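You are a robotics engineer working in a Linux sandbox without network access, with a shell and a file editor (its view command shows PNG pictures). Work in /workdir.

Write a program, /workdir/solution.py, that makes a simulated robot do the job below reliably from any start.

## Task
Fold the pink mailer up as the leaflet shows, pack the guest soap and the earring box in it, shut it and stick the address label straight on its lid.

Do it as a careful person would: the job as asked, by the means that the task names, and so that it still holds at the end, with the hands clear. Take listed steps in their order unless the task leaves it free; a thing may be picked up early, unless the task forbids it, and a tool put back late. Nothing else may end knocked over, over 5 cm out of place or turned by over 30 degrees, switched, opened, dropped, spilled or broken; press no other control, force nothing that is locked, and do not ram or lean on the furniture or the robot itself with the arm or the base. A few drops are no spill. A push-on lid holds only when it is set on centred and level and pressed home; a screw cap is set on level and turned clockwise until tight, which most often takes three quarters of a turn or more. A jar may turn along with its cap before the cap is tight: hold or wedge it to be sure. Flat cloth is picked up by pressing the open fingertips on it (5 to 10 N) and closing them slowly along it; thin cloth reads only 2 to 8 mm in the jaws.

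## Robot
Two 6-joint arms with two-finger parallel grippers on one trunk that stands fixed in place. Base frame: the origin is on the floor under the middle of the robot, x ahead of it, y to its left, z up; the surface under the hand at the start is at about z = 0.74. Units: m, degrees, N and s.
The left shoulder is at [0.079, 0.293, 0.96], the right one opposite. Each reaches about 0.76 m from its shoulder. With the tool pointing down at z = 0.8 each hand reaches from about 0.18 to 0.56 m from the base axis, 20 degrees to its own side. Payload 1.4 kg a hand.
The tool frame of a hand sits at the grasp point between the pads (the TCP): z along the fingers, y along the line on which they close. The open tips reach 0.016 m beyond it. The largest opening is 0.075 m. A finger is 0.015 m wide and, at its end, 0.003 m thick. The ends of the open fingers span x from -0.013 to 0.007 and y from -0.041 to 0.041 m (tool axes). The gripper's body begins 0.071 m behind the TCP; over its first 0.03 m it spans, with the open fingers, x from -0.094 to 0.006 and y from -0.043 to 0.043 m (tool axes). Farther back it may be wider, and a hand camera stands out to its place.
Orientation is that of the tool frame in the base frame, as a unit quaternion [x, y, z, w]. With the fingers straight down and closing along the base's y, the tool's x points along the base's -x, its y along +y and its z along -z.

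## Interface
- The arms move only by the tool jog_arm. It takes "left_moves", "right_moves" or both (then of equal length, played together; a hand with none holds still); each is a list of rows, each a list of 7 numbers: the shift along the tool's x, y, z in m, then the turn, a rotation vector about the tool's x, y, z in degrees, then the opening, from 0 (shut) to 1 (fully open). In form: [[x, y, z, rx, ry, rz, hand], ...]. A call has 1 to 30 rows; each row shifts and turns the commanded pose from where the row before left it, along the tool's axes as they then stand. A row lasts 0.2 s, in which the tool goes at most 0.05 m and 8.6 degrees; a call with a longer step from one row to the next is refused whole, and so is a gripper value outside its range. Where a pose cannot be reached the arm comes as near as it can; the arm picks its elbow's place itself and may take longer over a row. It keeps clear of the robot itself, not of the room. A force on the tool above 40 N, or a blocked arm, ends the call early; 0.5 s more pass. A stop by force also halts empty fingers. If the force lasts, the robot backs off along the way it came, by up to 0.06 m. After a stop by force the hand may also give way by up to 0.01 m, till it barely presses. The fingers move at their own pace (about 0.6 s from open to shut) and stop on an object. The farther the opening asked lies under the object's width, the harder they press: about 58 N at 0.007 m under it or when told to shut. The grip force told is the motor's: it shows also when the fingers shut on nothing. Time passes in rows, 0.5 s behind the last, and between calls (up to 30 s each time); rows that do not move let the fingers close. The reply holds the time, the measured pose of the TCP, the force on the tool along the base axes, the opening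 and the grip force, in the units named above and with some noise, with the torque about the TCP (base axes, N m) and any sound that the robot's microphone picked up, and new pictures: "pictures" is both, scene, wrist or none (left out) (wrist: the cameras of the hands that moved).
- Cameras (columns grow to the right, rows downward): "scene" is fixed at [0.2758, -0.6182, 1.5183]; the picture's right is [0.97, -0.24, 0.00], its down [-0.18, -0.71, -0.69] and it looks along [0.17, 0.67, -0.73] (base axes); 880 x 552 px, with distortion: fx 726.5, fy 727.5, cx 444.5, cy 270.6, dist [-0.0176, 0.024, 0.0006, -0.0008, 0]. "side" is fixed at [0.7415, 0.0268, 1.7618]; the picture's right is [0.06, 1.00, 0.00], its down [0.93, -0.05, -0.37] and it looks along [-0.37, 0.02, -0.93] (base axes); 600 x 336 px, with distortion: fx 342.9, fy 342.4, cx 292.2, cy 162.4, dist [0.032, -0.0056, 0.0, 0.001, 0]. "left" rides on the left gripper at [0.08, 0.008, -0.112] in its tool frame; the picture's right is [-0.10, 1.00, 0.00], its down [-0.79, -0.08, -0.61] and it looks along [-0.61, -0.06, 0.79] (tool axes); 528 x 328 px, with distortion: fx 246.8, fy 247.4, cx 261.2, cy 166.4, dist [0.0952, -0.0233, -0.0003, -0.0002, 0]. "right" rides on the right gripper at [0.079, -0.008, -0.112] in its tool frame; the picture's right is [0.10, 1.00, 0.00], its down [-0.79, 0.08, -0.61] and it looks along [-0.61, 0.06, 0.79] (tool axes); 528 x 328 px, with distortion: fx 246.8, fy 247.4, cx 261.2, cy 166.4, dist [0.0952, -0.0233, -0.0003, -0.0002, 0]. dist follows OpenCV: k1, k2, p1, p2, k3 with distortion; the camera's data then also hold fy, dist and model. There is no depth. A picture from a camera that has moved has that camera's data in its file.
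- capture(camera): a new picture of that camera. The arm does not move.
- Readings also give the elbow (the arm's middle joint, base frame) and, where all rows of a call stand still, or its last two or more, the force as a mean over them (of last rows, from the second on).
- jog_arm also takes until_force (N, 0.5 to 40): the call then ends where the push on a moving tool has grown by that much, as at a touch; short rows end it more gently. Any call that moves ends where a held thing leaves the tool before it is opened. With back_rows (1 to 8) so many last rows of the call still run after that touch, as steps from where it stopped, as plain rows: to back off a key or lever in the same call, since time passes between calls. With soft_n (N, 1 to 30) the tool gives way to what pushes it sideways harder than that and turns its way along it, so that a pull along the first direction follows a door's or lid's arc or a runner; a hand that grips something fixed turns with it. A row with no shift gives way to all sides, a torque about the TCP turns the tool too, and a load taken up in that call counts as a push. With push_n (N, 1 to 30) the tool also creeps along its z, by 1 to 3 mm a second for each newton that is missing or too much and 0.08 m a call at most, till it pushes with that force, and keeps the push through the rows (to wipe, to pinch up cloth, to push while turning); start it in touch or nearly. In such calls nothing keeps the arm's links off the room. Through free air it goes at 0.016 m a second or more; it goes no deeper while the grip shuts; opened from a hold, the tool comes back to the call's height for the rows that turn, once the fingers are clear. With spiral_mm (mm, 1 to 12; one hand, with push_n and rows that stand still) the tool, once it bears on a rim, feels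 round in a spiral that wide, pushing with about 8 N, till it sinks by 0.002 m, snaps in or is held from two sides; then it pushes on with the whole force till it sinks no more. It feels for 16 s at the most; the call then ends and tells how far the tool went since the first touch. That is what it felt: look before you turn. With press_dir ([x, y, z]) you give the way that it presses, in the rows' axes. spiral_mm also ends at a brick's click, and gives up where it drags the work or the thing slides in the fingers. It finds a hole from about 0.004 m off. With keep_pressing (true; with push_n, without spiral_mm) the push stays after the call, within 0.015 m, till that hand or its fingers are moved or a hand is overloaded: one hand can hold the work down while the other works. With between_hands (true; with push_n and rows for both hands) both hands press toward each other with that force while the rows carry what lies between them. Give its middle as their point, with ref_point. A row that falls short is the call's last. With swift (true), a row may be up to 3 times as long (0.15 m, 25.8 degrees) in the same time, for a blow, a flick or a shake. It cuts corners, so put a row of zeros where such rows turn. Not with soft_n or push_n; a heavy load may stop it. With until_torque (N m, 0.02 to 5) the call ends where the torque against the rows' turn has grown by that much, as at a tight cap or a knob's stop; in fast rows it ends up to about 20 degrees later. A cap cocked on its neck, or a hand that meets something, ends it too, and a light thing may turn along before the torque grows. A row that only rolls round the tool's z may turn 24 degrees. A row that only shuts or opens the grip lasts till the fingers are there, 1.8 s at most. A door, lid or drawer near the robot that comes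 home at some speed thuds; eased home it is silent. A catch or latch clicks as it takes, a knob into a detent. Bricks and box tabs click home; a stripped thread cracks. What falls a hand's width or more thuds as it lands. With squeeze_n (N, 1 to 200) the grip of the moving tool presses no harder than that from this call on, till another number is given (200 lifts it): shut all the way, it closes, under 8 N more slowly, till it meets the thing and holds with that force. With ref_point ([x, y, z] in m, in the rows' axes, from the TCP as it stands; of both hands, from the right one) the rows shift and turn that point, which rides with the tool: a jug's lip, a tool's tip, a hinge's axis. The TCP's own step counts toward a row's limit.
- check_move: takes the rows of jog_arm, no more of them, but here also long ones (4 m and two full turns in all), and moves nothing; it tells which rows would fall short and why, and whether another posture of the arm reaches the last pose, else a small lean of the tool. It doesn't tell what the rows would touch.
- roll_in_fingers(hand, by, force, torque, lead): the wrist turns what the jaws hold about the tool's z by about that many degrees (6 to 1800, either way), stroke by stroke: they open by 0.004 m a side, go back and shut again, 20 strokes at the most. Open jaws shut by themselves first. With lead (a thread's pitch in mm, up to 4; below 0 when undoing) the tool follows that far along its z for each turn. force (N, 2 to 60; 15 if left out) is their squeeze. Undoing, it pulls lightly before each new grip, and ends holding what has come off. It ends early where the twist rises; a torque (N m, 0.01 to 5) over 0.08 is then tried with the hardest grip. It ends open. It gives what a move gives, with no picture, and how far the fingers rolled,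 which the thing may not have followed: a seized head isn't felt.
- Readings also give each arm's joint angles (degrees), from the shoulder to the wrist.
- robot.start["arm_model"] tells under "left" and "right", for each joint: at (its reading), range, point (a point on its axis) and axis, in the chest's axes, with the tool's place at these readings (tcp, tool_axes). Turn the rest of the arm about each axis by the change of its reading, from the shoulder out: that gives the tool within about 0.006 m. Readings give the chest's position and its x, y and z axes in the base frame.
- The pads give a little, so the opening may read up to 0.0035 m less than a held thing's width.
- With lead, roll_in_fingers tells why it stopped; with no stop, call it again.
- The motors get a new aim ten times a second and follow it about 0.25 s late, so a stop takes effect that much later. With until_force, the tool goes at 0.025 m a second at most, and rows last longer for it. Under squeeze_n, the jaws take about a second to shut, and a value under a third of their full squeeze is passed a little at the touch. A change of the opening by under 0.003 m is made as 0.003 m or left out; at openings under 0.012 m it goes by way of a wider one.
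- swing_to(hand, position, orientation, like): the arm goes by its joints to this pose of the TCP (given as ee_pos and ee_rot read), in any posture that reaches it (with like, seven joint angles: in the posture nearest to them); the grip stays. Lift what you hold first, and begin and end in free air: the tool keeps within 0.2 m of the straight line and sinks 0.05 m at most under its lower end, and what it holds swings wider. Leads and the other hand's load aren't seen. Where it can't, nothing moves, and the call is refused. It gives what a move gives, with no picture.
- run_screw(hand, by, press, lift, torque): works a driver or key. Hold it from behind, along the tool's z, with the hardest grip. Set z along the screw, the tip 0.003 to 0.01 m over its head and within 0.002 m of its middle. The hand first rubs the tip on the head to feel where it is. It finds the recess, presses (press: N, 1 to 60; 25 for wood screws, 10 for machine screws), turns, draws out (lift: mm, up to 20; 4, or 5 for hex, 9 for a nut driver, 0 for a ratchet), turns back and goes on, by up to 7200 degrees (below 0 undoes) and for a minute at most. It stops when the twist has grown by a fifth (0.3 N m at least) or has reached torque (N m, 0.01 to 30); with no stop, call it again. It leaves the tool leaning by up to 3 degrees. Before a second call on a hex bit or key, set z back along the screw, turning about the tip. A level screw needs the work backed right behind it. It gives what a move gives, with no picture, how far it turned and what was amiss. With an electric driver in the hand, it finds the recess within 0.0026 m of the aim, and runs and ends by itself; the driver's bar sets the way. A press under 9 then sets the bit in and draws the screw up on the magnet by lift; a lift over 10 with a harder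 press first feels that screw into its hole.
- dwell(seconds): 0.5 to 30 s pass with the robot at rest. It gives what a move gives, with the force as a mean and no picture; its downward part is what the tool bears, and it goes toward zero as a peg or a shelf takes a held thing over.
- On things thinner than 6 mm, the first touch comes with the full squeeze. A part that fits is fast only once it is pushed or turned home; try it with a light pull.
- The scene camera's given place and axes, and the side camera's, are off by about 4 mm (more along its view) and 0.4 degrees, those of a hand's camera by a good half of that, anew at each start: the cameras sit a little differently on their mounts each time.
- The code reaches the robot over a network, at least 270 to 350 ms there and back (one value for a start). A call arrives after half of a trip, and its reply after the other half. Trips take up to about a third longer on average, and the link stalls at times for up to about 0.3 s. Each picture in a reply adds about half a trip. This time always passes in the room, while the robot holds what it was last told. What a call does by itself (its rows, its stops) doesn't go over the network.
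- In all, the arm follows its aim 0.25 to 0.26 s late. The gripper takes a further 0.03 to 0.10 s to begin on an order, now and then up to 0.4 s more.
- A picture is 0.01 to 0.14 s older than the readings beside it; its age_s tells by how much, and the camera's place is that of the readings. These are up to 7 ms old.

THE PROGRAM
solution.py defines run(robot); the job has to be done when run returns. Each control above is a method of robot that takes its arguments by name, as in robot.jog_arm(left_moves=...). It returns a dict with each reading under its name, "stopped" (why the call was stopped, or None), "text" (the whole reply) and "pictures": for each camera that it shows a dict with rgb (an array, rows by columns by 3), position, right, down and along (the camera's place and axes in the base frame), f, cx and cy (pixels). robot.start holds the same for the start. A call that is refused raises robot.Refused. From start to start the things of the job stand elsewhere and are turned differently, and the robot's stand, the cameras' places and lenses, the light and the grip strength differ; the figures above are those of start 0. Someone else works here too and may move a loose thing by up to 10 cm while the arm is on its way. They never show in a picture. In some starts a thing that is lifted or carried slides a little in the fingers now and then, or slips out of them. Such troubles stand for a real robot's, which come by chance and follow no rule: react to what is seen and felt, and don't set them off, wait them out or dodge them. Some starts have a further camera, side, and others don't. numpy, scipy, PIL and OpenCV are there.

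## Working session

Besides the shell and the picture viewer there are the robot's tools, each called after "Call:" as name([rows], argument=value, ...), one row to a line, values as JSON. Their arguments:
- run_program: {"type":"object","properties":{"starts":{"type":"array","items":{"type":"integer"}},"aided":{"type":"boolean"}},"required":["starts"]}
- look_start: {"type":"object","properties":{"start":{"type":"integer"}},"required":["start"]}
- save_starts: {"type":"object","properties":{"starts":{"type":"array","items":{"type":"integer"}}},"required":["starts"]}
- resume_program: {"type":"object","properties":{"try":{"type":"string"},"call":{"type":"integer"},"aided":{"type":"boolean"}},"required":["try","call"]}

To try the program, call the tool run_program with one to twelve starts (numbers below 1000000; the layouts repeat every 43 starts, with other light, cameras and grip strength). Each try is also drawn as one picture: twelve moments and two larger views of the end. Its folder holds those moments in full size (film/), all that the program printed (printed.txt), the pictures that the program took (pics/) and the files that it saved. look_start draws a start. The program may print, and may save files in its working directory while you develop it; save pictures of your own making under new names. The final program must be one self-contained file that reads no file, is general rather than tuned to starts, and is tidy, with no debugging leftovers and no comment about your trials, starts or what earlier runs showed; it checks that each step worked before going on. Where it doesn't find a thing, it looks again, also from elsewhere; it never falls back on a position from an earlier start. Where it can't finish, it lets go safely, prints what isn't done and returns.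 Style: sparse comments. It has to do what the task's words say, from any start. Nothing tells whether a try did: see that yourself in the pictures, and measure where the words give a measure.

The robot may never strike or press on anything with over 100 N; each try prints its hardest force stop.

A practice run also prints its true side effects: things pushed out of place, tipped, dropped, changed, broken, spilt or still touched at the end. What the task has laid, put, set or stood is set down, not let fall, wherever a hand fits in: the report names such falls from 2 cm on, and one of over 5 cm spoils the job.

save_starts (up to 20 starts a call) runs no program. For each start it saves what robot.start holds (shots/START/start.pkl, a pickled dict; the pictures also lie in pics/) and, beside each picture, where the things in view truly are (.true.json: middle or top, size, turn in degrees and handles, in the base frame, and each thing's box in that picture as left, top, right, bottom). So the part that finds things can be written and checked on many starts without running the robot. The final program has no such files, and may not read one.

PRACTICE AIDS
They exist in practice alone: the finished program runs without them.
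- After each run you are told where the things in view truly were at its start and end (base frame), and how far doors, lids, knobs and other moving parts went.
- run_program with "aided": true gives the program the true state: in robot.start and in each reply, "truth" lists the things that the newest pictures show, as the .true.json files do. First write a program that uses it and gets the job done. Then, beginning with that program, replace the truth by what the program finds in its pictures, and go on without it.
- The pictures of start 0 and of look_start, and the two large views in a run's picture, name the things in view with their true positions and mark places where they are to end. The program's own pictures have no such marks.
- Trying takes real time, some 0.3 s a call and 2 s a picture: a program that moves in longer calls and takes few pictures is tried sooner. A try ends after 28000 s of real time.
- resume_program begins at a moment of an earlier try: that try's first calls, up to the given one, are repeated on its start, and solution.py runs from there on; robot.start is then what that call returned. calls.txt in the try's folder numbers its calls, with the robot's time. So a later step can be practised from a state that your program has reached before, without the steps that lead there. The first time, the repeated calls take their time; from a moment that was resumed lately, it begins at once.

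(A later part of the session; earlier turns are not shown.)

```bash
cd /workdir; cat dev/job.py
```

```text
from core import *


def flat_rim(angles):
    T = panel_poses(angles)
    return OUTLINE[[T[name][2, 2] > 0.9999 for name in OWNER]]


class Stroke:
    """Rows for one hand, laid out in the mailer's frame as the path of one fingertip."""

    def __init__(self, rig, hand, R, side=(0, 0, 0), gap=0.0):
        self.rig, self.hand = rig, hand
        self.finger = np.sign(np.round(R[:, 1] @ side, 3))
        self.p, self.R, self.gap, self.force = None, R, gap, np.zeros(3)
        self.path, self.gaps, self.forces = [], [], []
        self.floor = 0.0

    def tip(self, R, gap):
        return vec(np.clip(-1 - 30 * R[2, 0], -5, 4.5), self.finger * gap / 2, 16)

    def pose(self, p, R, gap):
        return placed(self.rig.M, p + self.floor * Z, R, self.tip(R, gap))

    def add(self, rows):
        self.path += rows
        self.gaps += [self.gap] * len(rows)
        self.forces += [self.force] * len(rows)
        return self

    def arrive(self, p, height=90, step=25.0):
        gap, self.gap, self.p = self.gap, self.rig.gap[self.hand], np.asarray(p, float)
        self.add(self.rig.rise(self.hand, TABLE + height, step))
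        self.gap = gap
        start = self.path[-1] if self.path else None
        return self.add(self.rig.cross(self.hand, self.pose(p, self.R, gap), TABLE + height, step, start))

    def to(self, p=None, R=None, gap=None, force=(0, 0, 0), step=12.0, rows=1):
        p = self.p if p is None else np.asarray(p, float)
        R, gap = self.R if R is None else R, self.gap if gap is None else gap
        p0, R0, gap0, force0, turn = self.p, self.R, self.gap, self.force, rotvec(R @ self.R.T)
        sizes = np.linalg.norm(p - p0) / step, np.linalg.norm(turn) / 7, abs(gap - gap0) / 20, rows
        arm = self.rig.arms[self.hand]
        bend = arm.joints_for(self.pose(p, R, gap)) - arm.joints_for(self.pose(p0, R0, gap0))
        count = int(np.ceil(max(*sizes, abs(bend[:4]).max() / max(4, step / 3)) - 1e-6))
        for s in np.arange(1, count + 1) / count:
            self.p, self.R = p0 + s * (p - p0), rot(s * turn) @ R0
            self.gap, self.force = gap0 + s * (gap - gap0), force0 + s * (force - force0)
            T = self.rig.command(self.hand, self.pose(self.p, self.R, self.gap),
                                 self.rig.M[:3, :3] @ self.force, self.tip(self.R, self.gap))
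            self.add(self.rig.line(self.hand, [T], 45, 8.4, self.path[-1] if self.path else None))
        return self

    def reached(self):
        return at(inv(self.rig.M) @ self.rig.tool(self.hand), self.tip(self.R, self.gap)) - self.floor * Z

    def touched(self, height):
        """Takes heights from here on from the surface that the fingertip presses on."""
        error = self.reached()[2] - height
        self.floor, self.p = self.floor + error, self.p - error * Z

    def stay(self):
        """Goes on from where the fingertip now is."""
        self.p = self.reached() * (1, 1, 0) + self.p * Z

    def by(self, d, **how):
        return self.to(self.p + d, **how)

    def wait(self, rows):
        return self.to(force=self.force, rows=rows)


class Crease:
    """A crease of the flat blank, and the upright plane in which its flap is folded."""

    def __init__(self, origin, inward, length):
        self.origin, self.inward, self.length = vec(*origin, 0), inward, length

    def point(self, u, z):
        return self.origin + u * self.inward + z * Z

    def along(self, angle):
        return Z * sin(angle) - self.inward * cos(angle)

    def arc(self, angle, radius):
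        return self.origin + Z * CARD / 2 + radius * self.along(angle)

    def tilted(self, R, tilt):
        return rot(np.cross(self.inward, Z) * tilt) @ R


def upright(body, lean):
    return facing(leaning((body, lean)), body)


class Job(Rig):
    def __init__(self, robot):
        super().__init__(robot)
        self.calibration = Calibration(self.arms)
        self.angles = {}
        self.M = None

    def find_blank(self):
        view = self.view("scene")
        grid = table_grid((430, 0), 400, 8, CARD)
        _, M = match_blank(card_evidence(view, grid), grid, range(0, 360, 6))
        T, _, _ = view.fit(inv(view.T) @ M, OUTLINE, (12, 7, 4, 3), [30] * 3 + [2] * 3)
        M = view.T @ T
        ray = M[:3, 3] - view.T[:3, 3]
        self.M = flat_pose(*(M[:3, 3] + ray * (TABLE - M[2, 3]) / ray[2] / 2)[:2], yaw_of(M))
        self.calibration.new_place(self.M, (7, 7, 0.6))

    def sight(self, hand, rough=False):
        """Adds a hand's picture of the flat parts of the blank to the calibration."""
        view = self.view(hand)
        given = view.T
        if self.width(hand) > OPEN - 1:
            self.calibration.add_fingers(hand, view, self.reading(hand))
        view.T, M, rim = self.camera(hand, view), self.M, flat_rim(self.angles)
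        if rough:
            grid = table_grid(M[:2, 3], 330, 5, CARD)
            _, M = match_blank(card_evidence(view, grid), grid, yaw_of(M) + np.arange(-12, 13, 3))
        reaches = (22, 14, 8, 5, 3, 3) if rough else (12, 7, 4, 3)
        T, info, good = view.fit(inv(view.T) @ M, rim, reaches, [25] * 3 + [5] * 3)
        if good.sum() > 40:
            self.calibration.add(hand, self.joints(hand), given, T, info)

    def calibrate(self):
        for k, (p, lean, body) in enumerate((
                ((170, -40, 170), [], (-0.8, 0.6)),
                ((175, 40, 110), [(-X, 15)], (-1, -0.4)),
                ((120, -110, 110), [(-X, 30)], (0, 1)),
                ((175, -20, 100), [(Y, 30)], (-1, 0.1)))):
            paths = {}
            for h, s in SIDE.items():
                flip = vec(s, 1, 1)
                R = facing(leaning(*lean) * flip, vec(*body, 0) * flip)
                paths[h] = self.cross(h, self.eased(h, placed(flat_pose(*self.M[:2, 3], -90), p * flip, R)), TABLE + 100)
            self.play(paths, rest=1, pictures="wrist")
            for h in HANDS:
                self.sight(h, rough=k == 0)
            self.M = self.calibration.solve()

    def locate(self):
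        pass

    def run(self, *strokes, **options):
        paths = {s.hand: s.path for s in strokes}
        gaps = {s.hand: [self.gap[s.hand]] + s.gaps for s in strokes}
        for s in strokes:
            s.path, s.gaps, s.forces = [], [], []
        return self.play(paths, gaps, **options)

    def here(self, hand):
        """A stroke that begins where the hand is."""
        T = inv(self.M) @ self.tool(hand)
        stroke = Stroke(self, hand, T[:3, :3], gap=self.gap[hand])
        stroke.p = stroke.reached()
        return stroke

    def pin(self, hand, p, force=9, height=90, lean=25, tilt=8, heading=0, above=14):
        """Shut fingers, leaning away from the other hand, that press on the card."""
        inward = -SIDE[hand] * X
        R = facing(leaning((inward, lean), (Y, tilt)), inward * cos(heading) + Y * sin(heading))
        p = vec(*p, CARD)[:3]
        R = self.M[:3, :3].T @ self.eased(hand, placed(self.M, p, R))[:3, :3]
        stroke = Stroke(self, hand, R).arrive(p + (above - CARD) * Z, height)
        return stroke.to(p, step=6).to(force=-Z * force, rows=2)

    def aside(self, hand, height=100):
        s, square = SIDE[hand], inv(self.M) @ flat_pose(*self.M[:2, 3], -90)
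        T = self.eased(hand, placed(self.M @ square, (s * 210, -40, 140), upright(unit((-s, 1, 0)), 10)))
        return Stroke(self, hand, self.M[:3, :3].T @ T[:3, :3], gap=OPEN).arrive(at(square, (s * 210, -40, 140)), height)

    def clear(self):
        strokes = [self.aside(hand, 110) for hand in HANDS]
        self.run(*(stroke.wait(1) for stroke in strokes), pictures="wrist")
        for hand in HANDS:
            drift = offset(inv(self.aim[hand]) @ self.reading(hand))
            if np.linalg.norm(drift[:3]) > 9 or np.linalg.norm(drift[3:]) > 3:
                self.aim[hand] = self.reading(hand)
                self.adrift.add(hand)
        self.settle()
        self.locate()

    def stance(self, hand, crease, body, lean, *keys):
        """Tool axes for work on a crease: leaning along it no more than it takes to reach the keys (u, z, tilt)."""
        for lean in range(lean, 40, 3):
            R = upright(body, lean)
            if self.reaches(hand, *(placed(self.M, crease.point(u, z), crease.tilted(R, tilt)) for u, z, tilt in keys)):
                return R
        raise Unreachable("a flap is out of reach")

    def catch(self, hand, crease, R, pin, push=6):
        """Sets one fingertip on the table and lets it slide up against a flat flap's cut edge."""
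        length = crease.length
        stroke = Stroke(self, hand, crease.tilted(R, 4), -crease.inward, OPEN)
        stroke.arrive(crease.point(-length - 6, 10), 70).to(crease.point(-length - 6, -2), force=-7 * Z, step=5)
        self.run(stroke.wait(1))
        stroke.touched(0)
        stroke.to(crease.point(-length, 0), force=push * crease.inward - 7 * Z, rows=2)
        stroke.to(force=push * crease.inward - Z, rows=5)
        self.brace(pin, stroke)
        return stroke

    def brace(self, pin, stroke, share=0.6):
        """Lets the pinning hand lean against the stroke's push, row by row."""
        for force in stroke.forces[len(pin.path):]:
            pin.to(force=pin.force * Z - share * force * (1, 1, 0), rows=1, step=200)

    def carry(self, stroke, pin, crease, R, keys):
        """Takes a flap through the keys: angle, radius less its length, tilt, opening, thrust along it, push across it."""
        for angle, short, tilt, gap, thrust, push in keys:
            force = push * crease.along(angle + 90) - thrust * crease.along(angle)
            stroke.to(crease.arc(angle, crease.length - short) - Z, crease.tilted(R, tilt), gap, force, step=18)
        self.brace(pin, stroke)

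    def let_up(self, stroke, pin, crease):
        for angle in range(155, 60, -20):
            stroke.to(crease.arc(angle, crease.length - 8), step=20)
        stroke.to(crease.arc(70, crease.length + 25), step=20)
        self.brace(pin, stroke)
        self.run(stroke, pin, pictures="wrist")

    def fold_back_ear(self, hand, thrust=10):
        s = SIDE[hand]
        crease = Crease((s * 90, 76), -s * X, 49)
        R = self.stance(hand, crease, Y, 3, (30, 50, 0), (60, 5, 20))
        pin = self.pin(OTHER[hand], (-s * 46, 82), 20, lean=30)
        self.run(pin, self.aside(hand), pictures="wrist")
        self.locate()
        pin.stay()
        if self.angles.get(hand + " back ear", 0) < 12:
            stroke = self.catch(hand, crease, R, pin)
            self.carry(stroke, pin, crease, R, [(angle, 0, 4, OPEN, share * thrust, 1)
                                                for angle, share in ((8, 0.8), (20, 1), (35, 1), (50, 0.8))])
            self.carry(stroke, pin, crease, R, ((68, 0, 6, 55, 5, 2), (88, 4, 12, 35, 3, 2)))
        else:
            stroke = Stroke(self, hand, crease.tilted(R, 20), -crease.inward, 35).arrive(crease.point(-58, 4), 70)
            self.carry(stroke, pin, crease, R, [(angle, short, 20, 35, 0, 1) for angle, short in ((4, 4), (20, 7), (45, 10), (68, 10), (88, 10))])
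        self.run(stroke, pin, pictures="wrist")
        self.carry(stroke, pin, crease, R, [(angle, 10, 20, 25, 0, push) for angle, push in ((108, 2), (130, 3), (150, 3), (172, 9))])
        self.run(stroke, pin, pictures="wrist")
        self.let_up(stroke, pin, crease)

    def fold_front(self, hand, thrust=11):
        """Tips the base and front wall up together to get a finger under the wall, then folds the wall right over."""
        s = SIDE[hand]
        crease, R = Crease((s * 40, -51.5), Y, 60.5), upright(-s * X, 26)
        on_base = lambda: self.pin(OTHER[hand], (-s * 30, 21), 22, 50, lean=33, tilt=-4, heading=35, above=26)
        raised = self.angles["front"] > 25
        pin = on_base() if raised else self.pin(OTHER[hand], (-s * 25, 78), 20, lean=32, tilt=-4, heading=30)
        self.run(pin, self.aside(hand), pictures="wrist")
        self.locate()
        pin.stay()
        if raised or self.angles["back"] > 14:
            stroke = Stroke(self, hand, crease.tilted(R, 22), -Y, OPEN).arrive(crease.point(-74, 30), 110)
        else:
            whole, steep = Crease((s * 50, 51.5), Y, 163.5), upright(-s * X, 10)
            stroke = self.catch(hand, whole, steep, pin)
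            self.carry(stroke, pin, whole, steep, [
                (angle, 0, tilt, OPEN, share * thrust, 1) for angle, tilt, share in
                ((3, 4, 0.8), (8, 4, 1), (14, 4, 1), (21, 4, 0.85), (28, 6, 0.65), (36, 10, 0.45), (45, 15, 0.35))])
            self.run(stroke, pin, pictures="wrist")
            stroke.to(whole.arc(42, 180), step=20).to(whole.arc(25, 182), step=25)
        stroke.to(crease.point(-72, 9), crease.tilted(R, 28), step=20).to(crease.point(-47, 9))
        self.brace(pin, stroke)
        self.run(stroke, pin, pictures="wrist")
        if not raised:
            pin = on_base()
            self.run(pin, pictures="wrist")
            self.locate()
            pin.stay()
        self.carry(stroke, pin, crease, R, (
            (22, 10, 28, OPEN, 0, 2), (38, 12, 28, OPEN, 0, 4), (56, 14, 28, 65, 0, 5), (76, 14, 24, 50, 0, 6),
            (94, 13, 21, 38, 0, 6), (112, 13, 21, 30, 0, 6)))
        self.run(stroke, pin, pictures="wrist")
        self.locate()
        if self.angles["front"] < 75:
            raise Trouble("the front wall did not come up")
        pin.stay()
        self.carry(stroke, pin, crease, R, [(angle, 10, 21, 25, 0, push) for angle, push in ((134, 7), (150, 10), (162, 14), (172, 20))])
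        self.run(stroke.wait(1), pin, pictures="wrist")
        self.let_up(stroke, pin, crease)

    def lift_side(self, hand, thrust=10):
        s = SIDE[hand]
        crease = Crease((s * 157.7, 24), -s * X, 63.3)
        R = self.stance(hand, crease, Y, 0, (20, 60, 0))
        pin = self.pin(OTHER[hand], (-s * 50, 20), 15)
        self.run(pin, self.aside(hand), pictures="wrist")
        self.locate()
        pin.stay()
        stroke = self.catch(hand, crease, R, pin)
        self.carry(stroke, pin, crease, R, [(angle, 0, 4, OPEN, thrust * (1 - angle / 150), 1) for angle in (8, 18, 30, 44, 58, 70)])
        self.run(stroke, pin, pictures="wrist")
        stroke.to(crease.arc(70, crease.length + 20), rows=2)
        self.brace(pin, stroke)
        self.run(stroke, pin, pictures="wrist")

    def fold_front_ear(self, hand):
        s = SIDE[hand]
        self.run(self.pin(OTHER[hand], (-s * 48, 20), 20, lean=27, above=22), self.aside(hand), pictures="wrist")
        self.locate()
        lean = max(0.0, 58 * cos(self.angles.get("front", 88)))
        key = lambda x, y, z, tilt, gap: ((s * x, y, z), rot(X * tilt) @ upright(-s * X, 28), gap)
        way = [key(126, -85 - lean, 16, 18, 0), key(134, -56, 16, 18, 0), key(130, -36, 17, 18, 0),
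               key(118, -22, 22, 14, 42 + lean), key(97, -16, 26, 6, 42 + lean / 2), key(75, -22, 28, 0, 35),
               key(62, -34, 28, 0, 22)]
        stroke = Stroke(self, hand, way[0][1], Y).arrive(way[0][0])
        for k in way[1:]:
            stroke.to(*k)
        self.run(stroke.to(*key(58, -48, 28, 0, 4)).wait(1), pictures="wrist")
        for p, R, gap in way[:2:-1]:
            stroke.to(p, R, gap + 3, step=18)
        self.run(stroke.by(Z * 65, step=30), pictures="wrist")

    def take_back_ear(self, hand, angle, spot, lean):
        """Pinches a back ear at a spot (along the wall, off the wall) while the back wall stands at that angle."""
        p = at(panel_poses({"back": angle})["back"], (SIDE[hand] * 88.5, 51.5 + spot[0], spot[1]))
        while lean < 20 and not self.reaches(hand, placed(self.M, p + 40 * Z, upright(Y, lean))):
            lean += 2
        stroke = Stroke(self, hand, upright(Y, lean), gap=36).arrive(p, 115)
        self.run(stroke.to(gap=0).wait(1), squeeze_n=200, pictures="wrist")
        return stroke, lean

    def turn_back(self, stroke, by):
        T = about(vec(0, 51.5, CARD / 2), X * by / 10)
        for _ in range(10):
            stroke.to(at(T, stroke.p), T[:3, :3] @ stroke.R, force=-3 * Z)

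    def raise_back(self, hand):
        """Turns the back wall up by its ears, hand over hand; this hand ends holding it down."""
        first, lean = self.take_back_ear(OTHER[hand], 0, (34, 31), 0)
        angle = 56 - lean
        self.turn_back(first, angle)
        self.run(first, pictures="wrist")
        self.locate()
        second, _ = self.take_back_ear(hand, angle, (38, 27), 4)
        self.run(first.to(gap=36).wait(1).by(-45 * first.R[:, 2], step=25), pictures="wrist")
        self.turn_back(second, 91 - angle)
        self.run(second.to(force=-14 * Z, rows=2), self.aside(OTHER[hand]), pictures="wrist")
        return second

    def roll_side(self, hand):
        """Scoops a side flap up, turns its inner wall over the ears and pinches its tab into the slot."""
        s = SIDE[hand]
        crease, R = Crease((s * 93.3, -2), -s * X, 61), upright(Y, 33)
        stroke = Stroke(self, hand, crease.tilted(R, 42), crease.inward).arrive(crease.point(-140, 8), 70)
        self.run(stroke, pictures="wrist")
        for u, z, tilt, gap in ((-118, 9, 42, 0), (-100, 20, 42, 0), (-82, 38, 42, 30), (-62, 57, 42, 58),
                                (-35, 74, 42, 66), (-5, 82, 42, 70), (22, 80, 42, 70), (42, 72, 40, 66)):
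            stroke.to(crease.point(u, z), crease.tilted(R, tilt), gap)
        self.run(stroke, pictures="wrist")
        for u, z, tilt, gap in ((52, 55, 24, 61), (49, 36, 10, 54), (40, 22, 2, 44), (31, 14, 0, 35)):
            stroke.to(crease.point(u, z), crease.tilted(R, tilt), gap)
        self.run(stroke, pictures="wrist", squeeze_n=200)
        self.run(stroke.to(crease.point(4, 14), gap=0, rows=4).wait(2), pictures="wrist")
        return stroke

    def clicked(self):
        return "click" in str(self.reply.get("heard", ""))

    def lock_side(self, stroke):
        """Strokes the pinched inner wall down under a light grip till its tab clicks home."""
        locked = self.clicked()
        for force in (0, 16, 24, 32):
            if not locked:
                self.run(stroke.to(force=-force * Z, rows=2).wait(2), squeeze_n=9, pictures="wrist")
                locked = self.clicked()
        stroke.p = stroke.reached()
        self.run(stroke.to(force=-12 * Z, rows=2).wait(1), squeeze_n=200)
        return locked or self.clicked()

    def let_go(self, stroke, gap=30):
        stroke.to(rows=1).to(gap=gap).wait(1)
        self.run(stroke.by(-75 * stroke.R[:, 2], step=25), pictures="wrist")

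    def in_panel(self, name):
        return panel_poses(self.angles)[name]

    def lid_pose(self, hand, lean):
        """The lid's frame, and tool axes that close across the lid with the fingers leaning in from the hand's side."""
        F, s = self.in_panel("lid"), SIDE[hand]
        return F, F[:3, :3] @ facing(vec(-s * sin(lean), -cos(lean), 0), vec(-s, 1, 0))

    def hold_lid(self, hand):
        s, (F, R) = SIDE[hand], self.lid_pose(hand, 70)
        stroke = Stroke(self, hand, R, gap=50).arrive(at(F, (s * 165, 165, 1.5)), 110)
        stroke.to(at(F, (s * 120, 156, 1.5)), step=20).to(at(F, (s * 64, 154, 1.5)), step=20)
        self.run(stroke.to(gap=0).wait(1), squeeze_n=200, pictures="wrist")
        return stroke

    def fold_over(self, hand, holder, hinge, out, lean, push):
        """One finger sweeps a flap of the standing lid round its crease, then the two pinch it flat."""
        F, R = self.lid_pose(hand, lean)
        along = lambda angle: F[:3, :3] @ (out * cos(angle) + Z * sin(angle))
        spot = lambda angle, radius: at(F, (*hinge, CARD / 2)) + radius * along(angle)
        stroke = Stroke(self, hand, R, F[:3, 2]).arrive(spot(-24, 76), 110).to(spot(-36, 44), step=18)
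        for angle, gap, share in ((-12, 0, 0.2), (8, 18, 0.6), (30, 34, 0.9), (55, 48, 1), (80, 56, 1), (103, 56, 1), (125, 48, 0.8)):
            stroke.to(spot(angle, 36), gap=gap, force=share * push * along(angle + 90))
        self.brace(holder, stroke, 1)
        self.run(stroke, holder, pictures="wrist")
        stroke.to(spot(150, 35), gap=24, force=-0.4 * push * along(0)).to(spot(175, 34), gap=0, rows=2).wait(1)
        self.brace(holder, stroke, 1)
        self.run(stroke, holder, squeeze_n=200, pictures="wrist")
        return stroke, [(spot(angle, radius), None, gap) for angle, radius, gap in ((140, 34, 32), (105, 36, 46), (70, 42, 52), (28, 82, 52))]

    def leave(self, stroke, way):
        for key in way:
            stroke.to(*key, step=18)
        self.run(stroke, pictures="wrist")

    def fold_lid_flaps(self):
        holder = self.hold_lid("left")
        self.locate()
        self.leave(*self.fold_over("right", holder, (25, 212.1), Y, 55, 5))
        self.run(self.aside("right", 200), pictures="wrist")
        self.locate()
        right = self.fold_over("right", holder, (82.1, 148), X, 70, 3)
        self.run(holder.to(gap=40).by(-115 * X, step=25), pictures="wrist")
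        self.locate()
        left = self.fold_over("left", right[0], (-82.1, 148), -X, 70, 3)
        self.leave(*left)
        shift = (at(inv(self.M), (375, -35, TABLE))) * (1, 1, 0)
        self.leave(right[0].by(shift, step=15), [(p + shift, R, gap) for p, R, gap in right[1]])

    def shut_lid(self, hand):
        """One hand squeezes the tuck flap toward the lid and steers it in; the other presses the lid home."""
        s, R = SIDE[hand], upright(-SIDE[hand] * X, 25)
        fold = lambda lid, tuck: panel_poses({"back": 90, "lid": lid, "tuck": tuck})

        def grip(lid, tuck):
            T = fold(lid, tuck)
            front = at(T["tuck"], (s * 42, 241, 0))
            d = at(T["lid"], (s * 42, 180, 0)) - front
            return front, rot(X * max(0, np.degrees(np.arctan2(d[2], d[1])))) @ R, np.linalg.norm(d)

        lid, tuck = self.angles["lid"] + self.angles["back"] - 90, self.angles["tuck"]
        stroke = Stroke(self, hand, R, -Y, 60).arrive(grip(lid, tuck)[0] + 20 * Z, 190)
        for angle in np.linspace(lid, max(lid, 42), 6):
            stroke.to(grip(angle, tuck + 5)[0])
        self.run(stroke, pictures="wrist")
        for key in ((44, 100), (43, 118), (44, 134), (54, 134), (64, 134), (72, 132)):
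            stroke.to(*grip(*key), step=8)
            self.run(stroke, pictures="wrist", squeeze_n=15)
        self.locate()
        spot = lambda lid: at(fold(lid, 90)["lid"], (-s * 48, 172, 0))
        press = self.pin(OTHER[hand], spot(74), 4, 130, lean=33, tilt=-5)
        self.run(press, pictures="wrist")
        self.run(stroke.to(gap=stroke.gap + 6).by(-70 * stroke.R[:, 2], step=15), pictures="wrist")
        self.run(press.to(spot(82), force=-6 * Z, rows=2).to(spot(90), force=-22 * Z, rows=4).wait(1), pictures="wrist")
        self.run(press.to(rows=2).by(50 * Z, step=15), pictures="wrist")

    def carry_thing(self, hand, start, goal, lean, width):
        """Takes a flat thing across its X, from one pose to another (both in the mailer's frame)."""
        tip, R = vec(0, 4, 6), upright(Y, lean)
        stroke = Stroke(self, hand, start[:3, :3] @ R, gap=OPEN).arrive(at(start, tip + 30 * Z), 120)
        self.run(stroke.to(at(start, tip)).wait(1), pictures="wrist")
        self.run(stroke.to(gap=0).wait(5), squeeze_n=16, pictures="wrist")
        if abs(self.width(hand) - width) > 6:
            raise Trouble("the fingers missed a thing")
        above = at(goal, tip + 72 * Z)
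        stroke = Stroke(self, hand, goal[:3, :3] @ R).arrive((SIDE[hand] * 170, -70, 110), 110)
        stroke.to(above - 40 * Y + 10 * Z, step=35).to(above, step=20)
        self.run(stroke.wait(1), pictures="wrist")
        self.run(stroke.to(at(goal, tip), force=-2 * Z).wait(1), pictures="wrist")
        stroke.to(gap=width + 9, rows=1).wait(2).to(above - 10 * Y, step=20).by(vec(0, -50, 30), step=25)
        self.run(stroke, pictures="wrist")

    def slide(self, way, force=7):
        """Two fingertips press on the blank and take it through the places in way."""
        moves = [inv(self.M) @ M for M in way]
        across = self.M[:3, :3].T @ rot(-Z * yaw_of(moves[-1]) / 2) @ -Y
        strokes = []
        for hand, s in SIDE.items():
            p = s * 88 * across + Z * CARD
            tips = [at(M, p) for M in way]
            far = max(tips, key=lambda t: np.linalg.norm((t - self.arms[hand].points[0])[:2]))
            R = facing(leaning((-s * across, 22)), -s * across)
            R = self.M[:3, :3].T @ self.eased(hand, pose(far + Z * 30, self.M[:3, :3] @ R))[:3, :3]
            strokes.append(Stroke(self, hand, R).arrive(p + Z * 12).to(p - Z * 3, force=-3 * Z, step=6).wait(1))
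        self.run(*strokes)
        for stroke in strokes:
            stroke.touched(CARD)
            p, R = stroke.p * (1, 1, 0) + Z * CARD, stroke.R
            for T in moves:
                lead = 0.5 * force * unit(at(T, p) - stroke.p * (1, 1, 0) - Z * CARD + 1e-6)
                stroke.to(at(T, p), rot(Z * yaw_of(T) / 2) @ R, force=lead - force * Z, step=40)
        self.run(*strokes)
        for _ in range(2):
            lags = [(stroke.p - stroke.reached()) * (1, 1, 0) for stroke in strokes]
            if max(map(np.linalg.norm, lags)) > 6:
                self.run(*(stroke.to(force=stroke.force + np.clip(0.3 * lag, -3, 3), rows=2)
                           for stroke, lag in zip(strokes, lags)))
        for stroke in strokes:
            stroke.to(stroke.reached() * (1, 1, 0) + Z * CARD, force=-force * Z, rows=2).to(rows=2).by(Z * 30, step=15)
        self.run(*strokes)
        self.M = way[-1]

    def bring(self, goal):
        for _ in range(6):
            turn = wrap(yaw_of(goal) - yaw_of(self.M))
            shift = goal[:3, 3] - self.M[:3, 3]
            if abs(turn) < 7 and np.linalg.norm(shift[:2]) < 20:
                return
            parts = max(1, np.ceil(abs(turn) / 68))
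            count = int(max(abs(turn) / parts / 5, np.linalg.norm(shift) / 12, 2))
            self.slide([pose(self.M[:3, 3] + s * shift, rot(Z * s * turn / parts) @ self.M[:3, :3])
                        for s in np.arange(1, count + 1) / count])
            self.run(*map(self.aside, HANDS), pictures="wrist")
            self.locate()
```

```bash
cd /workdir; cat dev/harness.py dev/first.py dev/dry.py dev/common.py dev/local.py dev/lo.sh dev/show.py dev/pics.py; cat /tmp/t2.py /tmp/t3.py /tmp/t6.py
```

```text
"dev only: logging proxy, offline stand-in, clearance model"
import sys,os,time,pickle,glob,traceback; sys.path.insert(0,'/workdir/dev')
from core import *
import common
np.set_printoptions(suppress=True,precision=1,linewidth=220)
AB={'front wall':'front','back wall':'back','lid':'lid','tuck flap':'tuck'}
for h in HANDS:
    for a,b in (('front ear','front ear'),('back ear','back ear'),('lid wing','wing'),('outer wall','wall'),('wall top','top'),('inner wall','inner')): AB[f'{h} {a}']=f'{h} {b}'
short=lambda n:(''.join(w[0] for w in n.split()).upper()+('g' if 'wing' in n else '')) if ' ' in n else n[0].upper()
def startno():
    m=re.search(r'start(\d+)',os.getcwd()); return int(m.group(1)) if m else 20
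def truth_of(r):
    A={};M=None;O={}
    for t in r.get('truth') or []:
        n=t['name']
        if n=='pink mailer': M=t
        elif n.startswith('pink mailer ') and 'now' in t: A[AB.get(n[12:],n[12:])]=t['now']
        else: O[n]=t
    return M,A,O
def capsules(arm,q,gap):
    T,P,ax=arm.chain(q); C=[]; g=gap/2
    t=lambda *p:at(T,p)
    for s in (1,-1):
        C+=[('tip',t(-1,s*(g+2),12),t(-8,s*(g+4),-12),4),('finger',t(-8,s*(g+5),-15),t(-15,s*(g+10),-62),13),('finger',t(-18,s*(g+4),-15),t(-62,s*(g+8),-66),10)]
        C+=[('body',t(-16,s*24,-93),t(-72,s*24,-93),24)]
    C+=[('cam',t(80,0,-112),t(88,0,-124),20),('stalk',t(0,0,-125),t(80,0,-122),8),('motor',t(-43,0,-115),P[5],33),('j5',P[5],P[4],36),('j4',P[4],P[3],38),('fore',P[3],P[2],36),('upper',P[2],P[1],40)]
    return C
def segd(a,b,c,d):
    s=np.linspace(0,1,12)[:,None]; P=a+(b-a)*s; e=d-c; u=np.clip((P-c)@e/(e@e+1e-9),0,1); return np.linalg.norm(P-c-u[:,None]*e,axis=1).min()
def clearance(arms,q,gap):
    L,R=[capsules(arms[h],q[h],gap[h]) for h in HANDS]
    A,B=[np.array([[c[1],c[2]] for c in C]) for C in (L,R)]; ra,rb=[np.array([c[3] for c in C]) for C in (L,R)]
    P=A[:,None,:1]+(A[:,None,1:]-A[:,None,:1])*np.linspace(0,1,12)[:,None]; c=B[None,:,:1]; e=B[None,:,1:]-c
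    u=np.clip(((P-c)*e).sum(-1,keepdims=True)/((e*e).sum(-1,keepdims=True)+1e-9),0,1); D=np.linalg.norm(P-c-u*e,axis=-1).min(-1)-ra[:,None]-rb
    i,k=np.unravel_index(D.argmin(),D.shape); best=(round(D[i,k]),L[i][0],R[k][0])
    for C in (L,R):
        for n,a,b,r in C[:-1]:
            for p in (a,b): best=min(best,(round(np.hypot(p[0]-80,max(abs(p[1])-150,0))-r) if p[0]>80 or abs(p[1])>150 else -1,n,'trunk'))
    return best
class Proxy:
    def __init__(s,robot,n0=0):
        s.rb=robot; s.start=robot.start; s.Refused=robot.Refused; s.n=n0; s.log=[]; s.f=open('log.txt','w'); s.job=None; s.t0=time.time(); s.M=None; s.A={}; s.O=truth_of(robot.start)[2]; s.seen={}; s.last=robot.start; s.states={}
        s.log.append(dict(robot.start,n=n0,tag='start',M=None))
    def say(s,*a): print(*a,file=s.f,flush=True)
    def __getattr__(s,name):
        def call(**k):
            s.snap()
            r=getattr(s.rb,name)(**k); s.n+=1; s.note(name,r,k); return r
        return call
    def snap(s):
        j=s.job
        if j is not None:
            try: s.states[s.n]=pickle.dumps({k:v for k,v in j.__dict__.items() if k not in('robot','reply')})
            except Exception as e: pass
    def note(s,name,r,k):
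        st=[f for f in traceback.extract_stack() if not f.filename.endswith('harness.py') and f.name not in('play','move','<module>','run','<lambda>','view','_run_code','_run_module_code','run_path','_run_module_as_main')]
        tag=f'{st[-1].name}:{st[-1].lineno}' if st else ''
        if 'left_ee_pos' in r: s.last=r
        M,A,O=truth_of(r); s.A.update(A); j=s.job; out=[f"{s.n} {s.last['clock']:.0f}s {tag}"]; Mj=getattr(j,'M',None)
        if j is not None and Mj is not None and name!='capture':
            keep=j.reply; j.reply=s.last
            for h in HANDS:
                if h+'_moves' in k or name!='jog_arm':
                    out.append(f"{h[0]}{at(inv(Mj)@j.tool(h),TIP)} F{np.round(Mj[:3,:3].T@np.array(s.last[h+'_contact_force'])).astype(int)} w{j.width(h):.1f}")
            j.reply=keep
        if M is not None and Mj is not None:
            d=inv(Mj)@flat_pose(1000*M['centre'][0],1000*M['centre'][1],M['yaw']); out.append(f"M({d[0,3]:.0f},{d[1,3]:.0f},{yaw_of(d):.0f}"+(f",t{M['tilt']})" if M['tilt'] else ')'))
        s.O.update(O)
        for n,t in O.items():
            if n in('guest soap','earring box','address label','label feeder') and Mj is not None:
                d=inv(Mj)@getattr(j,'bias',np.eye(4))@pose(1000*np.array(t['centre']),rot(Z*t['yaw'])); w=f"{n.split()[-1]}({d[0,3]:.0f},{d[1,3]:.0f},{d[2,3]:.0f},{yaw_of(d):.0f},t{t['tilt']})"
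                key=(tuple(np.round(t['centre'],3)),round(t['yaw']),t['tilt'])
                if s.seen.setdefault(n,key)!=key: out.append(w); s.seen[n]=key
        out.append(' '.join(f"{short(n)}={v:.0f}" for n,v in sorted(A.items())))
        if r.get('stopped'): out.append('STOP '+r['stopped'][11:75])
        for key,v in r.items():
            if 'reach' in key or 'heard' in key or 'sound' in key or 'hits' in key or 'microphone' in key: out.append(f'!! {key[:22]}: {str(v)[:150]}')
        s.say(*out); s.log.append(dict({**s.last,'pictures':{}},**r,n=s.n,tag=tag,M=Mj,wall=time.time()-s.t0,kw=k,A=dict(s.A)))
    def close(s):
        s.snap(); s.say('wall',round(time.time()-s.t0)); pickle.dump(s.log,open('log.pkl','wb')); pickle.dump(s.states,open('states.pkl','wb'))
def runjob(robot,cls,script,resume=None):
    p=Proxy(robot,resume[1] if resume else 0)
    if resume:
        j=cls.__new__(cls); j.__dict__.update(pickle.loads(pickle.load(open(f'/workdir/runs/{resume[0]}/states.pkl','rb'))[resume[1]])); j.robot=p; j.reply=robot.start
        if 'left_ee_pos' not in j.reply: j.reply=p.last=[e for e in pickle.load(open(f'/workdir/runs/{resume[0]}/log.pkl','rb')) if e['n']==resume[1]][0]
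    else: j=cls(p)
    p.job=j
    if isinstance(robot,Fake): cls.sight=lambda *a,**k:None
    try: script(j)
    except Exception:
        p.say(traceback.format_exc()[-900:])
        if isinstance(robot,Fake): traceback.print_exc()
    p.close()
class Fake:
    "arms follow the rows exactly; reports reach and arm-arm clearance"
    class Refused(Exception): pass
    def __init__(s,start,resume=None):
        st,T=common.load(start); s.start=dict(st); s.pics=st['pictures']; rig=Rig(s); s.arms=rig.arms; s.T=dict(rig.aim); s.n=0
        if resume:
            s.start=dict([e for e in pickle.load(open(f'/workdir/runs/{resume[0]}/log.pkl','rb')) if e['n']==resume[1]][0]); s.n=resume[1]
            S=pickle.loads(pickle.load(open(f'/workdir/runs/{resume[0]}/states.pkl','rb'))[resume[1]]); s.T=dict(S['aim']); s.arms=S['arms']
        s.r={k:v for k,v in s.start.items() if k.startswith(HANDS) and 'reach' not in k}; s.r.update(clock=0,pictures={},stopped=None); s.trace=[]
    def jog_arm(s,**k):
        r=dict(s.r); s.n+=1; n=max(len(k.get(h+'_moves',[])) for h in HANDS); q={h:np.array(r[h+'_joint angles'])[Arm.JOINTS] for h in HANDS}; worst=(999,); assert 0<n<=30
        for i in range(n):
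            for h in HANDS:
                if h+'_moves' not in k: continue
                row=np.array(k[h+'_moves'][i]); assert np.linalg.norm(row[:3])<=0.05 and (np.linalg.norm(row[3:6])<=8.6),row
                s.T[h]=s.T[h]@nudge(row[:6]*[1000,1000,1000,1,1,1]); r[h+'_width']=row[6]*0.075
                try: q[h]=s.arms[h].joints_for(s.T[h],q[h],-0.3) if not s.arms[h].error.any() else s.arms[h].solve(s.T[h],q[h])
                except Unreachable: print('SHORT',s.n,i,h,q[h])
            gap={h:r[h+'_width']*1000 for h in HANDS}; worst=min(worst,clearance(s.arms,q,gap)+(i,)); s.trace.append((s.n,dict(q),gap))
        if worst[0]<60: print('call',s.n,'clearance',worst)
        for h in HANDS: r[h+'_joint angles']=np.insert(q[h],2,0); r[h+'_ee_pos']=s.T[h][:3,3]/1000; r[h+'_ee_rot']=Rotation.from_matrix(s.T[h][:3,:3]).as_quat()
        r['clock']+=0.2*n+0.9; s.r=r; return r
    def capture(s,camera): return {'pictures':{camera:s.pics.get(camera,s.pics['scene'])}}
    def dwell(s,seconds): return s.r
    def swing_to(s,**k): return s.r
def true_M(j):
    M,_,_=truth_of(j.reply)
    return None if M is None else flat_pose(1000*M['centre'][0],1000*M['centre'][1],M['yaw'])
class Aided:
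    "locate() from the truth, shifted as the calibration saw it"
    def lock(j):
        T=true_M(j); j.bias=np.eye(4) if T is None else j.M@inv(T)
    def locate(j,*a,**k):
        if true_M(j) is not None: j.M=j.bias@true_M(j)
        j.angles=dict(j.robot.A)
    def lifted(j,name):
        A=j.robot.A; return sum(A.get(n,0) for n in ([name] if 'inner' not in name else [name[:-5]+x for x in('inner','top','wall')]))>12
from core import *
def attempt(j,f,*a,**k):
    try: f(*a,**k); return True
    except Trouble as e: j.robot.say('TROUBLE',f.__name__,a,e); j.clear()
def first_half(j):
    A=lambda n:j.robot.A.get(n,0)
    def until(test,f,*a,n=2):
        for _ in range(n):
            if not test(): attempt(j,f,*a)
    attempt(j,j.bring,flat_pose(410,-25,-90))
    for h in HANDS: until(lambda:A(h+' top')>9,j.lift_side,h); j.clear()
    until(lambda:A('front')>55,j.fold_front,'left'); j.clear()
    for h in HANDS[::-1]: until(lambda:A(h+' back ear')>70,j.fold_back_ear,h,n=3); j.clear()
    if A('front')>55:
        for h in HANDS: until(lambda:A(h+' front ear')>70,j.fold_front_ear,h); j.clear()
    if A('right back ear')>60:
        j.raise_back('right'); j.locate(); j.roll_side('left'); j.robot.dwell(seconds=1)
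import sys,os; sys.path.insert(0,'/workdir/dev'); sys.path.insert(0,'/workdir')
import solution, harness
for n in sys.argv[1:]:
    os.makedirs(f'/tmp/d_start{n}',exist_ok=True); os.chdir(f'/tmp/d_start{n}')
    f=harness.Fake(int(n),getattr(solution,'RES',None)); solution.run(f); print(n,'calls',f.n,'sim time',round(f.r['clock']))
import json,glob,pickle,os,math
import numpy as np, cv2
def load(i):
    s=pickle.load(open(f'/workdir/shots/{i}/start.pkl','rb'))
    T={}
    for f in glob.glob(f'/workdir/shots/{i}/pics/*.true.json'):
        for t in json.load(open(f))['things']: T[t['name']]=t
    return s,T
def project(c,P):
    P=np.asarray(P,float)
    d=P-np.asarray(c['position'])
    z=d@np.asarray(c['along']); x=d@np.asarray(c['right'])/z; y=d@np.asarray(c['down'])/z
    k1,k2,p1,p2,k3=c['dist']
    r2=x*x+y*y; g=1+k1*r2+k2*r2*r2+k3*r2**3
    xd=x*g+2*p1*x*y+p2*(r2+2*x*x); yd=y*g+p1*(r2+2*y*y)+2*p2*x*y
    bad=(z<0.02)|(r2>2.2)
    u=np.where(bad,-1e4,c['f']*xd+c['cx']); v=np.where(bad,-1e4,c['fy']*yd+c['cy'])
    return np.stack([u,v],-1)
def rectify(c,o,ex,ey,w,h,res):
    u,v=np.meshgrid(np.arange(w),np.arange(h))
    P=np.asarray(o)+res*((u-w/2)[...,None]*np.asarray(ex)+(v-h/2)[...,None]*np.asarray(ey))
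    m=project(c,P).astype(np.float32)
    return cv2.remap(np.ascontiguousarray(c['rgb']),m[...,0],m[...,1],cv2.INTER_CUBIC)
def save(n,im): cv2.imwrite(n,im[...,::-1])
"run job scripts in the stand-in; perception is replaced by the truth plus noise"
import sys; sys.path.insert(0,'/workdir/dev')
from harness import *
from sim import Sim
from job import *
os.makedirs('/tmp/dry',exist_ok=True); os.chdir('/tmp/dry')
Sim.clearance=staticmethod(clearance)
class Local(Job):
    lifted=Aided.lifted
    noise=0
    def locate(j,*a,**k):
        s=j.robot.rb; M=s.mailer(); n=s.rng.normal(size=3)*j.noise*[1,1,.4]; j.M=flat_pose(M[0,3]+n[0],M[1,3]+n[1],yaw_of(M)+n[2]); j.angles=s.angles()
def make(x=390,y=0,yaw=-90,quiet=False,noise=0,**kw):
    kw.setdefault('things',{'guest soap':flat_pose(420,330,20),'earring box':flat_pose(330,350,50)})
    s=Sim(20,M=flat_pose(x,y,yaw),**kw); p=Proxy(s); j=Local(p); p.job=j; j.noise=noise; j.locate(); p.snap=lambda:None
    if not quiet: p.f=sys.stdout; s.film=[]
    return s,j
def angles(s): return {short(n):round(v) for n,v in s.angles().items() if abs(v)>1.5}
python3 $1 > /tmp/o.txt 2>&1; cp /tmp/o.txt /workdir/runs/zz/log.txt; python3 /workdir/dev/show.py zz "${2:-.}" | sed -E 's/([lr])\.f[01]>/\1>/g; s/([lr]>[A-Za-z]+) (([lr]>[A-Za-z]+ )*)\1 /\1 \2/g; s/([lr]>[A-Za-z]+) (([lr]>[A-Za-z]+ )*)\1 /\1 \2/g; s/!! hits://'
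"show.py RUN [regex]: log lines with only the angles that changed"
import sys,glob,re
for d in sorted(glob.glob(f'/workdir/runs/{sys.argv[1]}*')):
    print('==',d.split('/')[-1]); last={}; cur={}
    for l in open(d+'/log.txt'):
        l=l.rstrip(); cur.update(re.findall(r' ([A-Za-z]{1,3})=(-?\d+)',l))
        if re.match(r'\d+ \d+s',l):
            ch={k:v for k,v in sorted(cur.items()) if abs(int(v)-int(last.get(k,0)))>1}
            l=re.sub(r' [A-Za-z]{1,3}=-?\d+','',l); l=re.sub(r'(-?\d+\.\d?)(?=[ \]])',lambda m:str(round(float(m.group(1)))),l); l=re.sub(r' +\]',']',re.sub(r'\[ +','[',re.sub(' +',' ',l)))
            l=re.sub(r'[lr]\[-?2[01]\d -?\d+ 1[34]\d\] F\[[^\]]*\] w7[45] ','',l)+' '+' '.join(f'{k}={v}' for k,v in ch.items())
            if len(sys.argv)<3 or re.search(sys.argv[2],l) or 'STOP' in l or '!!' in l: print(l[:230]); last.update(ch)
        elif len(sys.argv)<3 or not l.startswith('  ') or re.search(sys.argv[2],l): print(l[:230])
"pics.py RUN n:cam n:cam ... [s=scale] [w=cols]"
import sys,pickle,numpy as np,cv2
L={e['n']:e for e in pickle.load(open(f'/workdir/runs/{sys.argv[1]}/log.pkl','rb'))}; o=dict(a.split('=') for a in sys.argv[2:] if '=' in a); sc=float(o.get('s',1)); ims=[]
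for a in sys.argv[2:]:
    if '=' in a: continue
    n,c=a.split(':'); c={'l':'left','r':'right','s':'scene','d':'side'}[c]; p=L[int(n)]['pictures'].get(c)
    im=np.zeros((328,528,3),np.uint8) if p is None else np.ascontiguousarray(p['rgb']); im=cv2.resize(im,(int(528*sc),int(328*sc)),interpolation=cv2.INTER_CUBIC if sc>1 else cv2.INTER_AREA); cv2.putText(im,a,(4,14),0,.5,(255,255,0),1); ims.append(im)
W=int(o.get('w',3)); ims+=[ims[0]*0]*(-len(ims)%W); cv2.imwrite('/workdir/out/a.png',np.vstack([np.hstack(ims[i:i+W]) for i in range(0,len(ims),W)])[...,::-1])
import sys; sys.path.insert(0,'/workdir/dev')
from local import *
s,j=make(410,-25,-90,impratio=100)
j.clear()
for h in HANDS: j.lift_side(h)
for h in HANDS[::-1]: j.fold_back_ear(h)
j.fold_front('left')
for h in HANDS: j.fold_front_ear(h)
j.clear()
hold=j.raise_back('right'); j.locate()
st=j.roll_side('left'); print(j.lock_side(st))
j.let_go(hold); j.run(j.aside('right'))
j.locate(); st2=j.roll_side('right'); print(j.lock_side(st2))
j.let_go(st,20); j.let_go(st2,20); j.clear()
pickle.dump((s.save(),j.aim),open('/tmp/box.pkl','wb'))
import sys; sys.path.insert(0,'/workdir/dev')
from local import *
A={'front':90,'back':float(os.environ.get('B',90))}
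for h in HANDS: A.update({f'{h} {n}':90 for n in('front ear','back ear','wall','top','inner')})
s,j=make(410,-25,-90,impratio=100,angles=A)
s.m.jnt_stiffness[s.hj[s.names.index('back')]]*=5
j.clear()
for n,w,x in (('guest soap',45,-36),('earring box',50,28)):
    I=inv(j.M)@s.body(n); goal=pose((x,2,CARD))
    for a in range(0,360,90):
        if n=='guest soap' and a%180==0: continue
        T=pose(I[:3,3]*(1,1,0),rot(Z*(yaw_of(I)+a)))
        if j.reaches('left',*[placed(j.M@T,(0,4,z),upright(Y,30)) for z in (6,120)]): break
    print(a,yaw_of(T)); j.carry_thing('left',T,goal,32,w)
j.clear(); n0=j.robot.n
j.fold_lid_flaps(); j.clear(); n1=j.robot.n
j.shut_lid('left'); j.clear()
s.sheet(j.M,range(n1+1,j.robot.n),(0,0,90),(1,-0.15,0.2),span=330)
import sys; sys.path.insert(0,'/workdir/dev')
from local import *
A={'front':88,'back':float(os.environ.get('B',90))}
for h in HANDS: A.update({f'{h} {n}':90 for n in('front ear','back ear','wall','top','inner')})
s,j=make(410,-25,-90,impratio=100,angles=A,things={'guest soap':pose((412,11,743),rot(Z*0)),'earring box':pose((412,-53,743))})
s.m.jnt_stiffness[s.hj[s.names.index('back')]]*=5
j.clear(); n0=j.robot.n; M=j.M
try:
    j.fold_lid_flaps(); j.clear(); n0=j.robot.n
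    j.shut_lid('left'); j.clear()
except Trouble as e: print(traceback.format_exc()[-700:])
s.sheet(M,eval(os.environ.get('C','range(n0+1,j.robot.n)')),(0,0,110),(1,-0.15,0.2),span=380)
```

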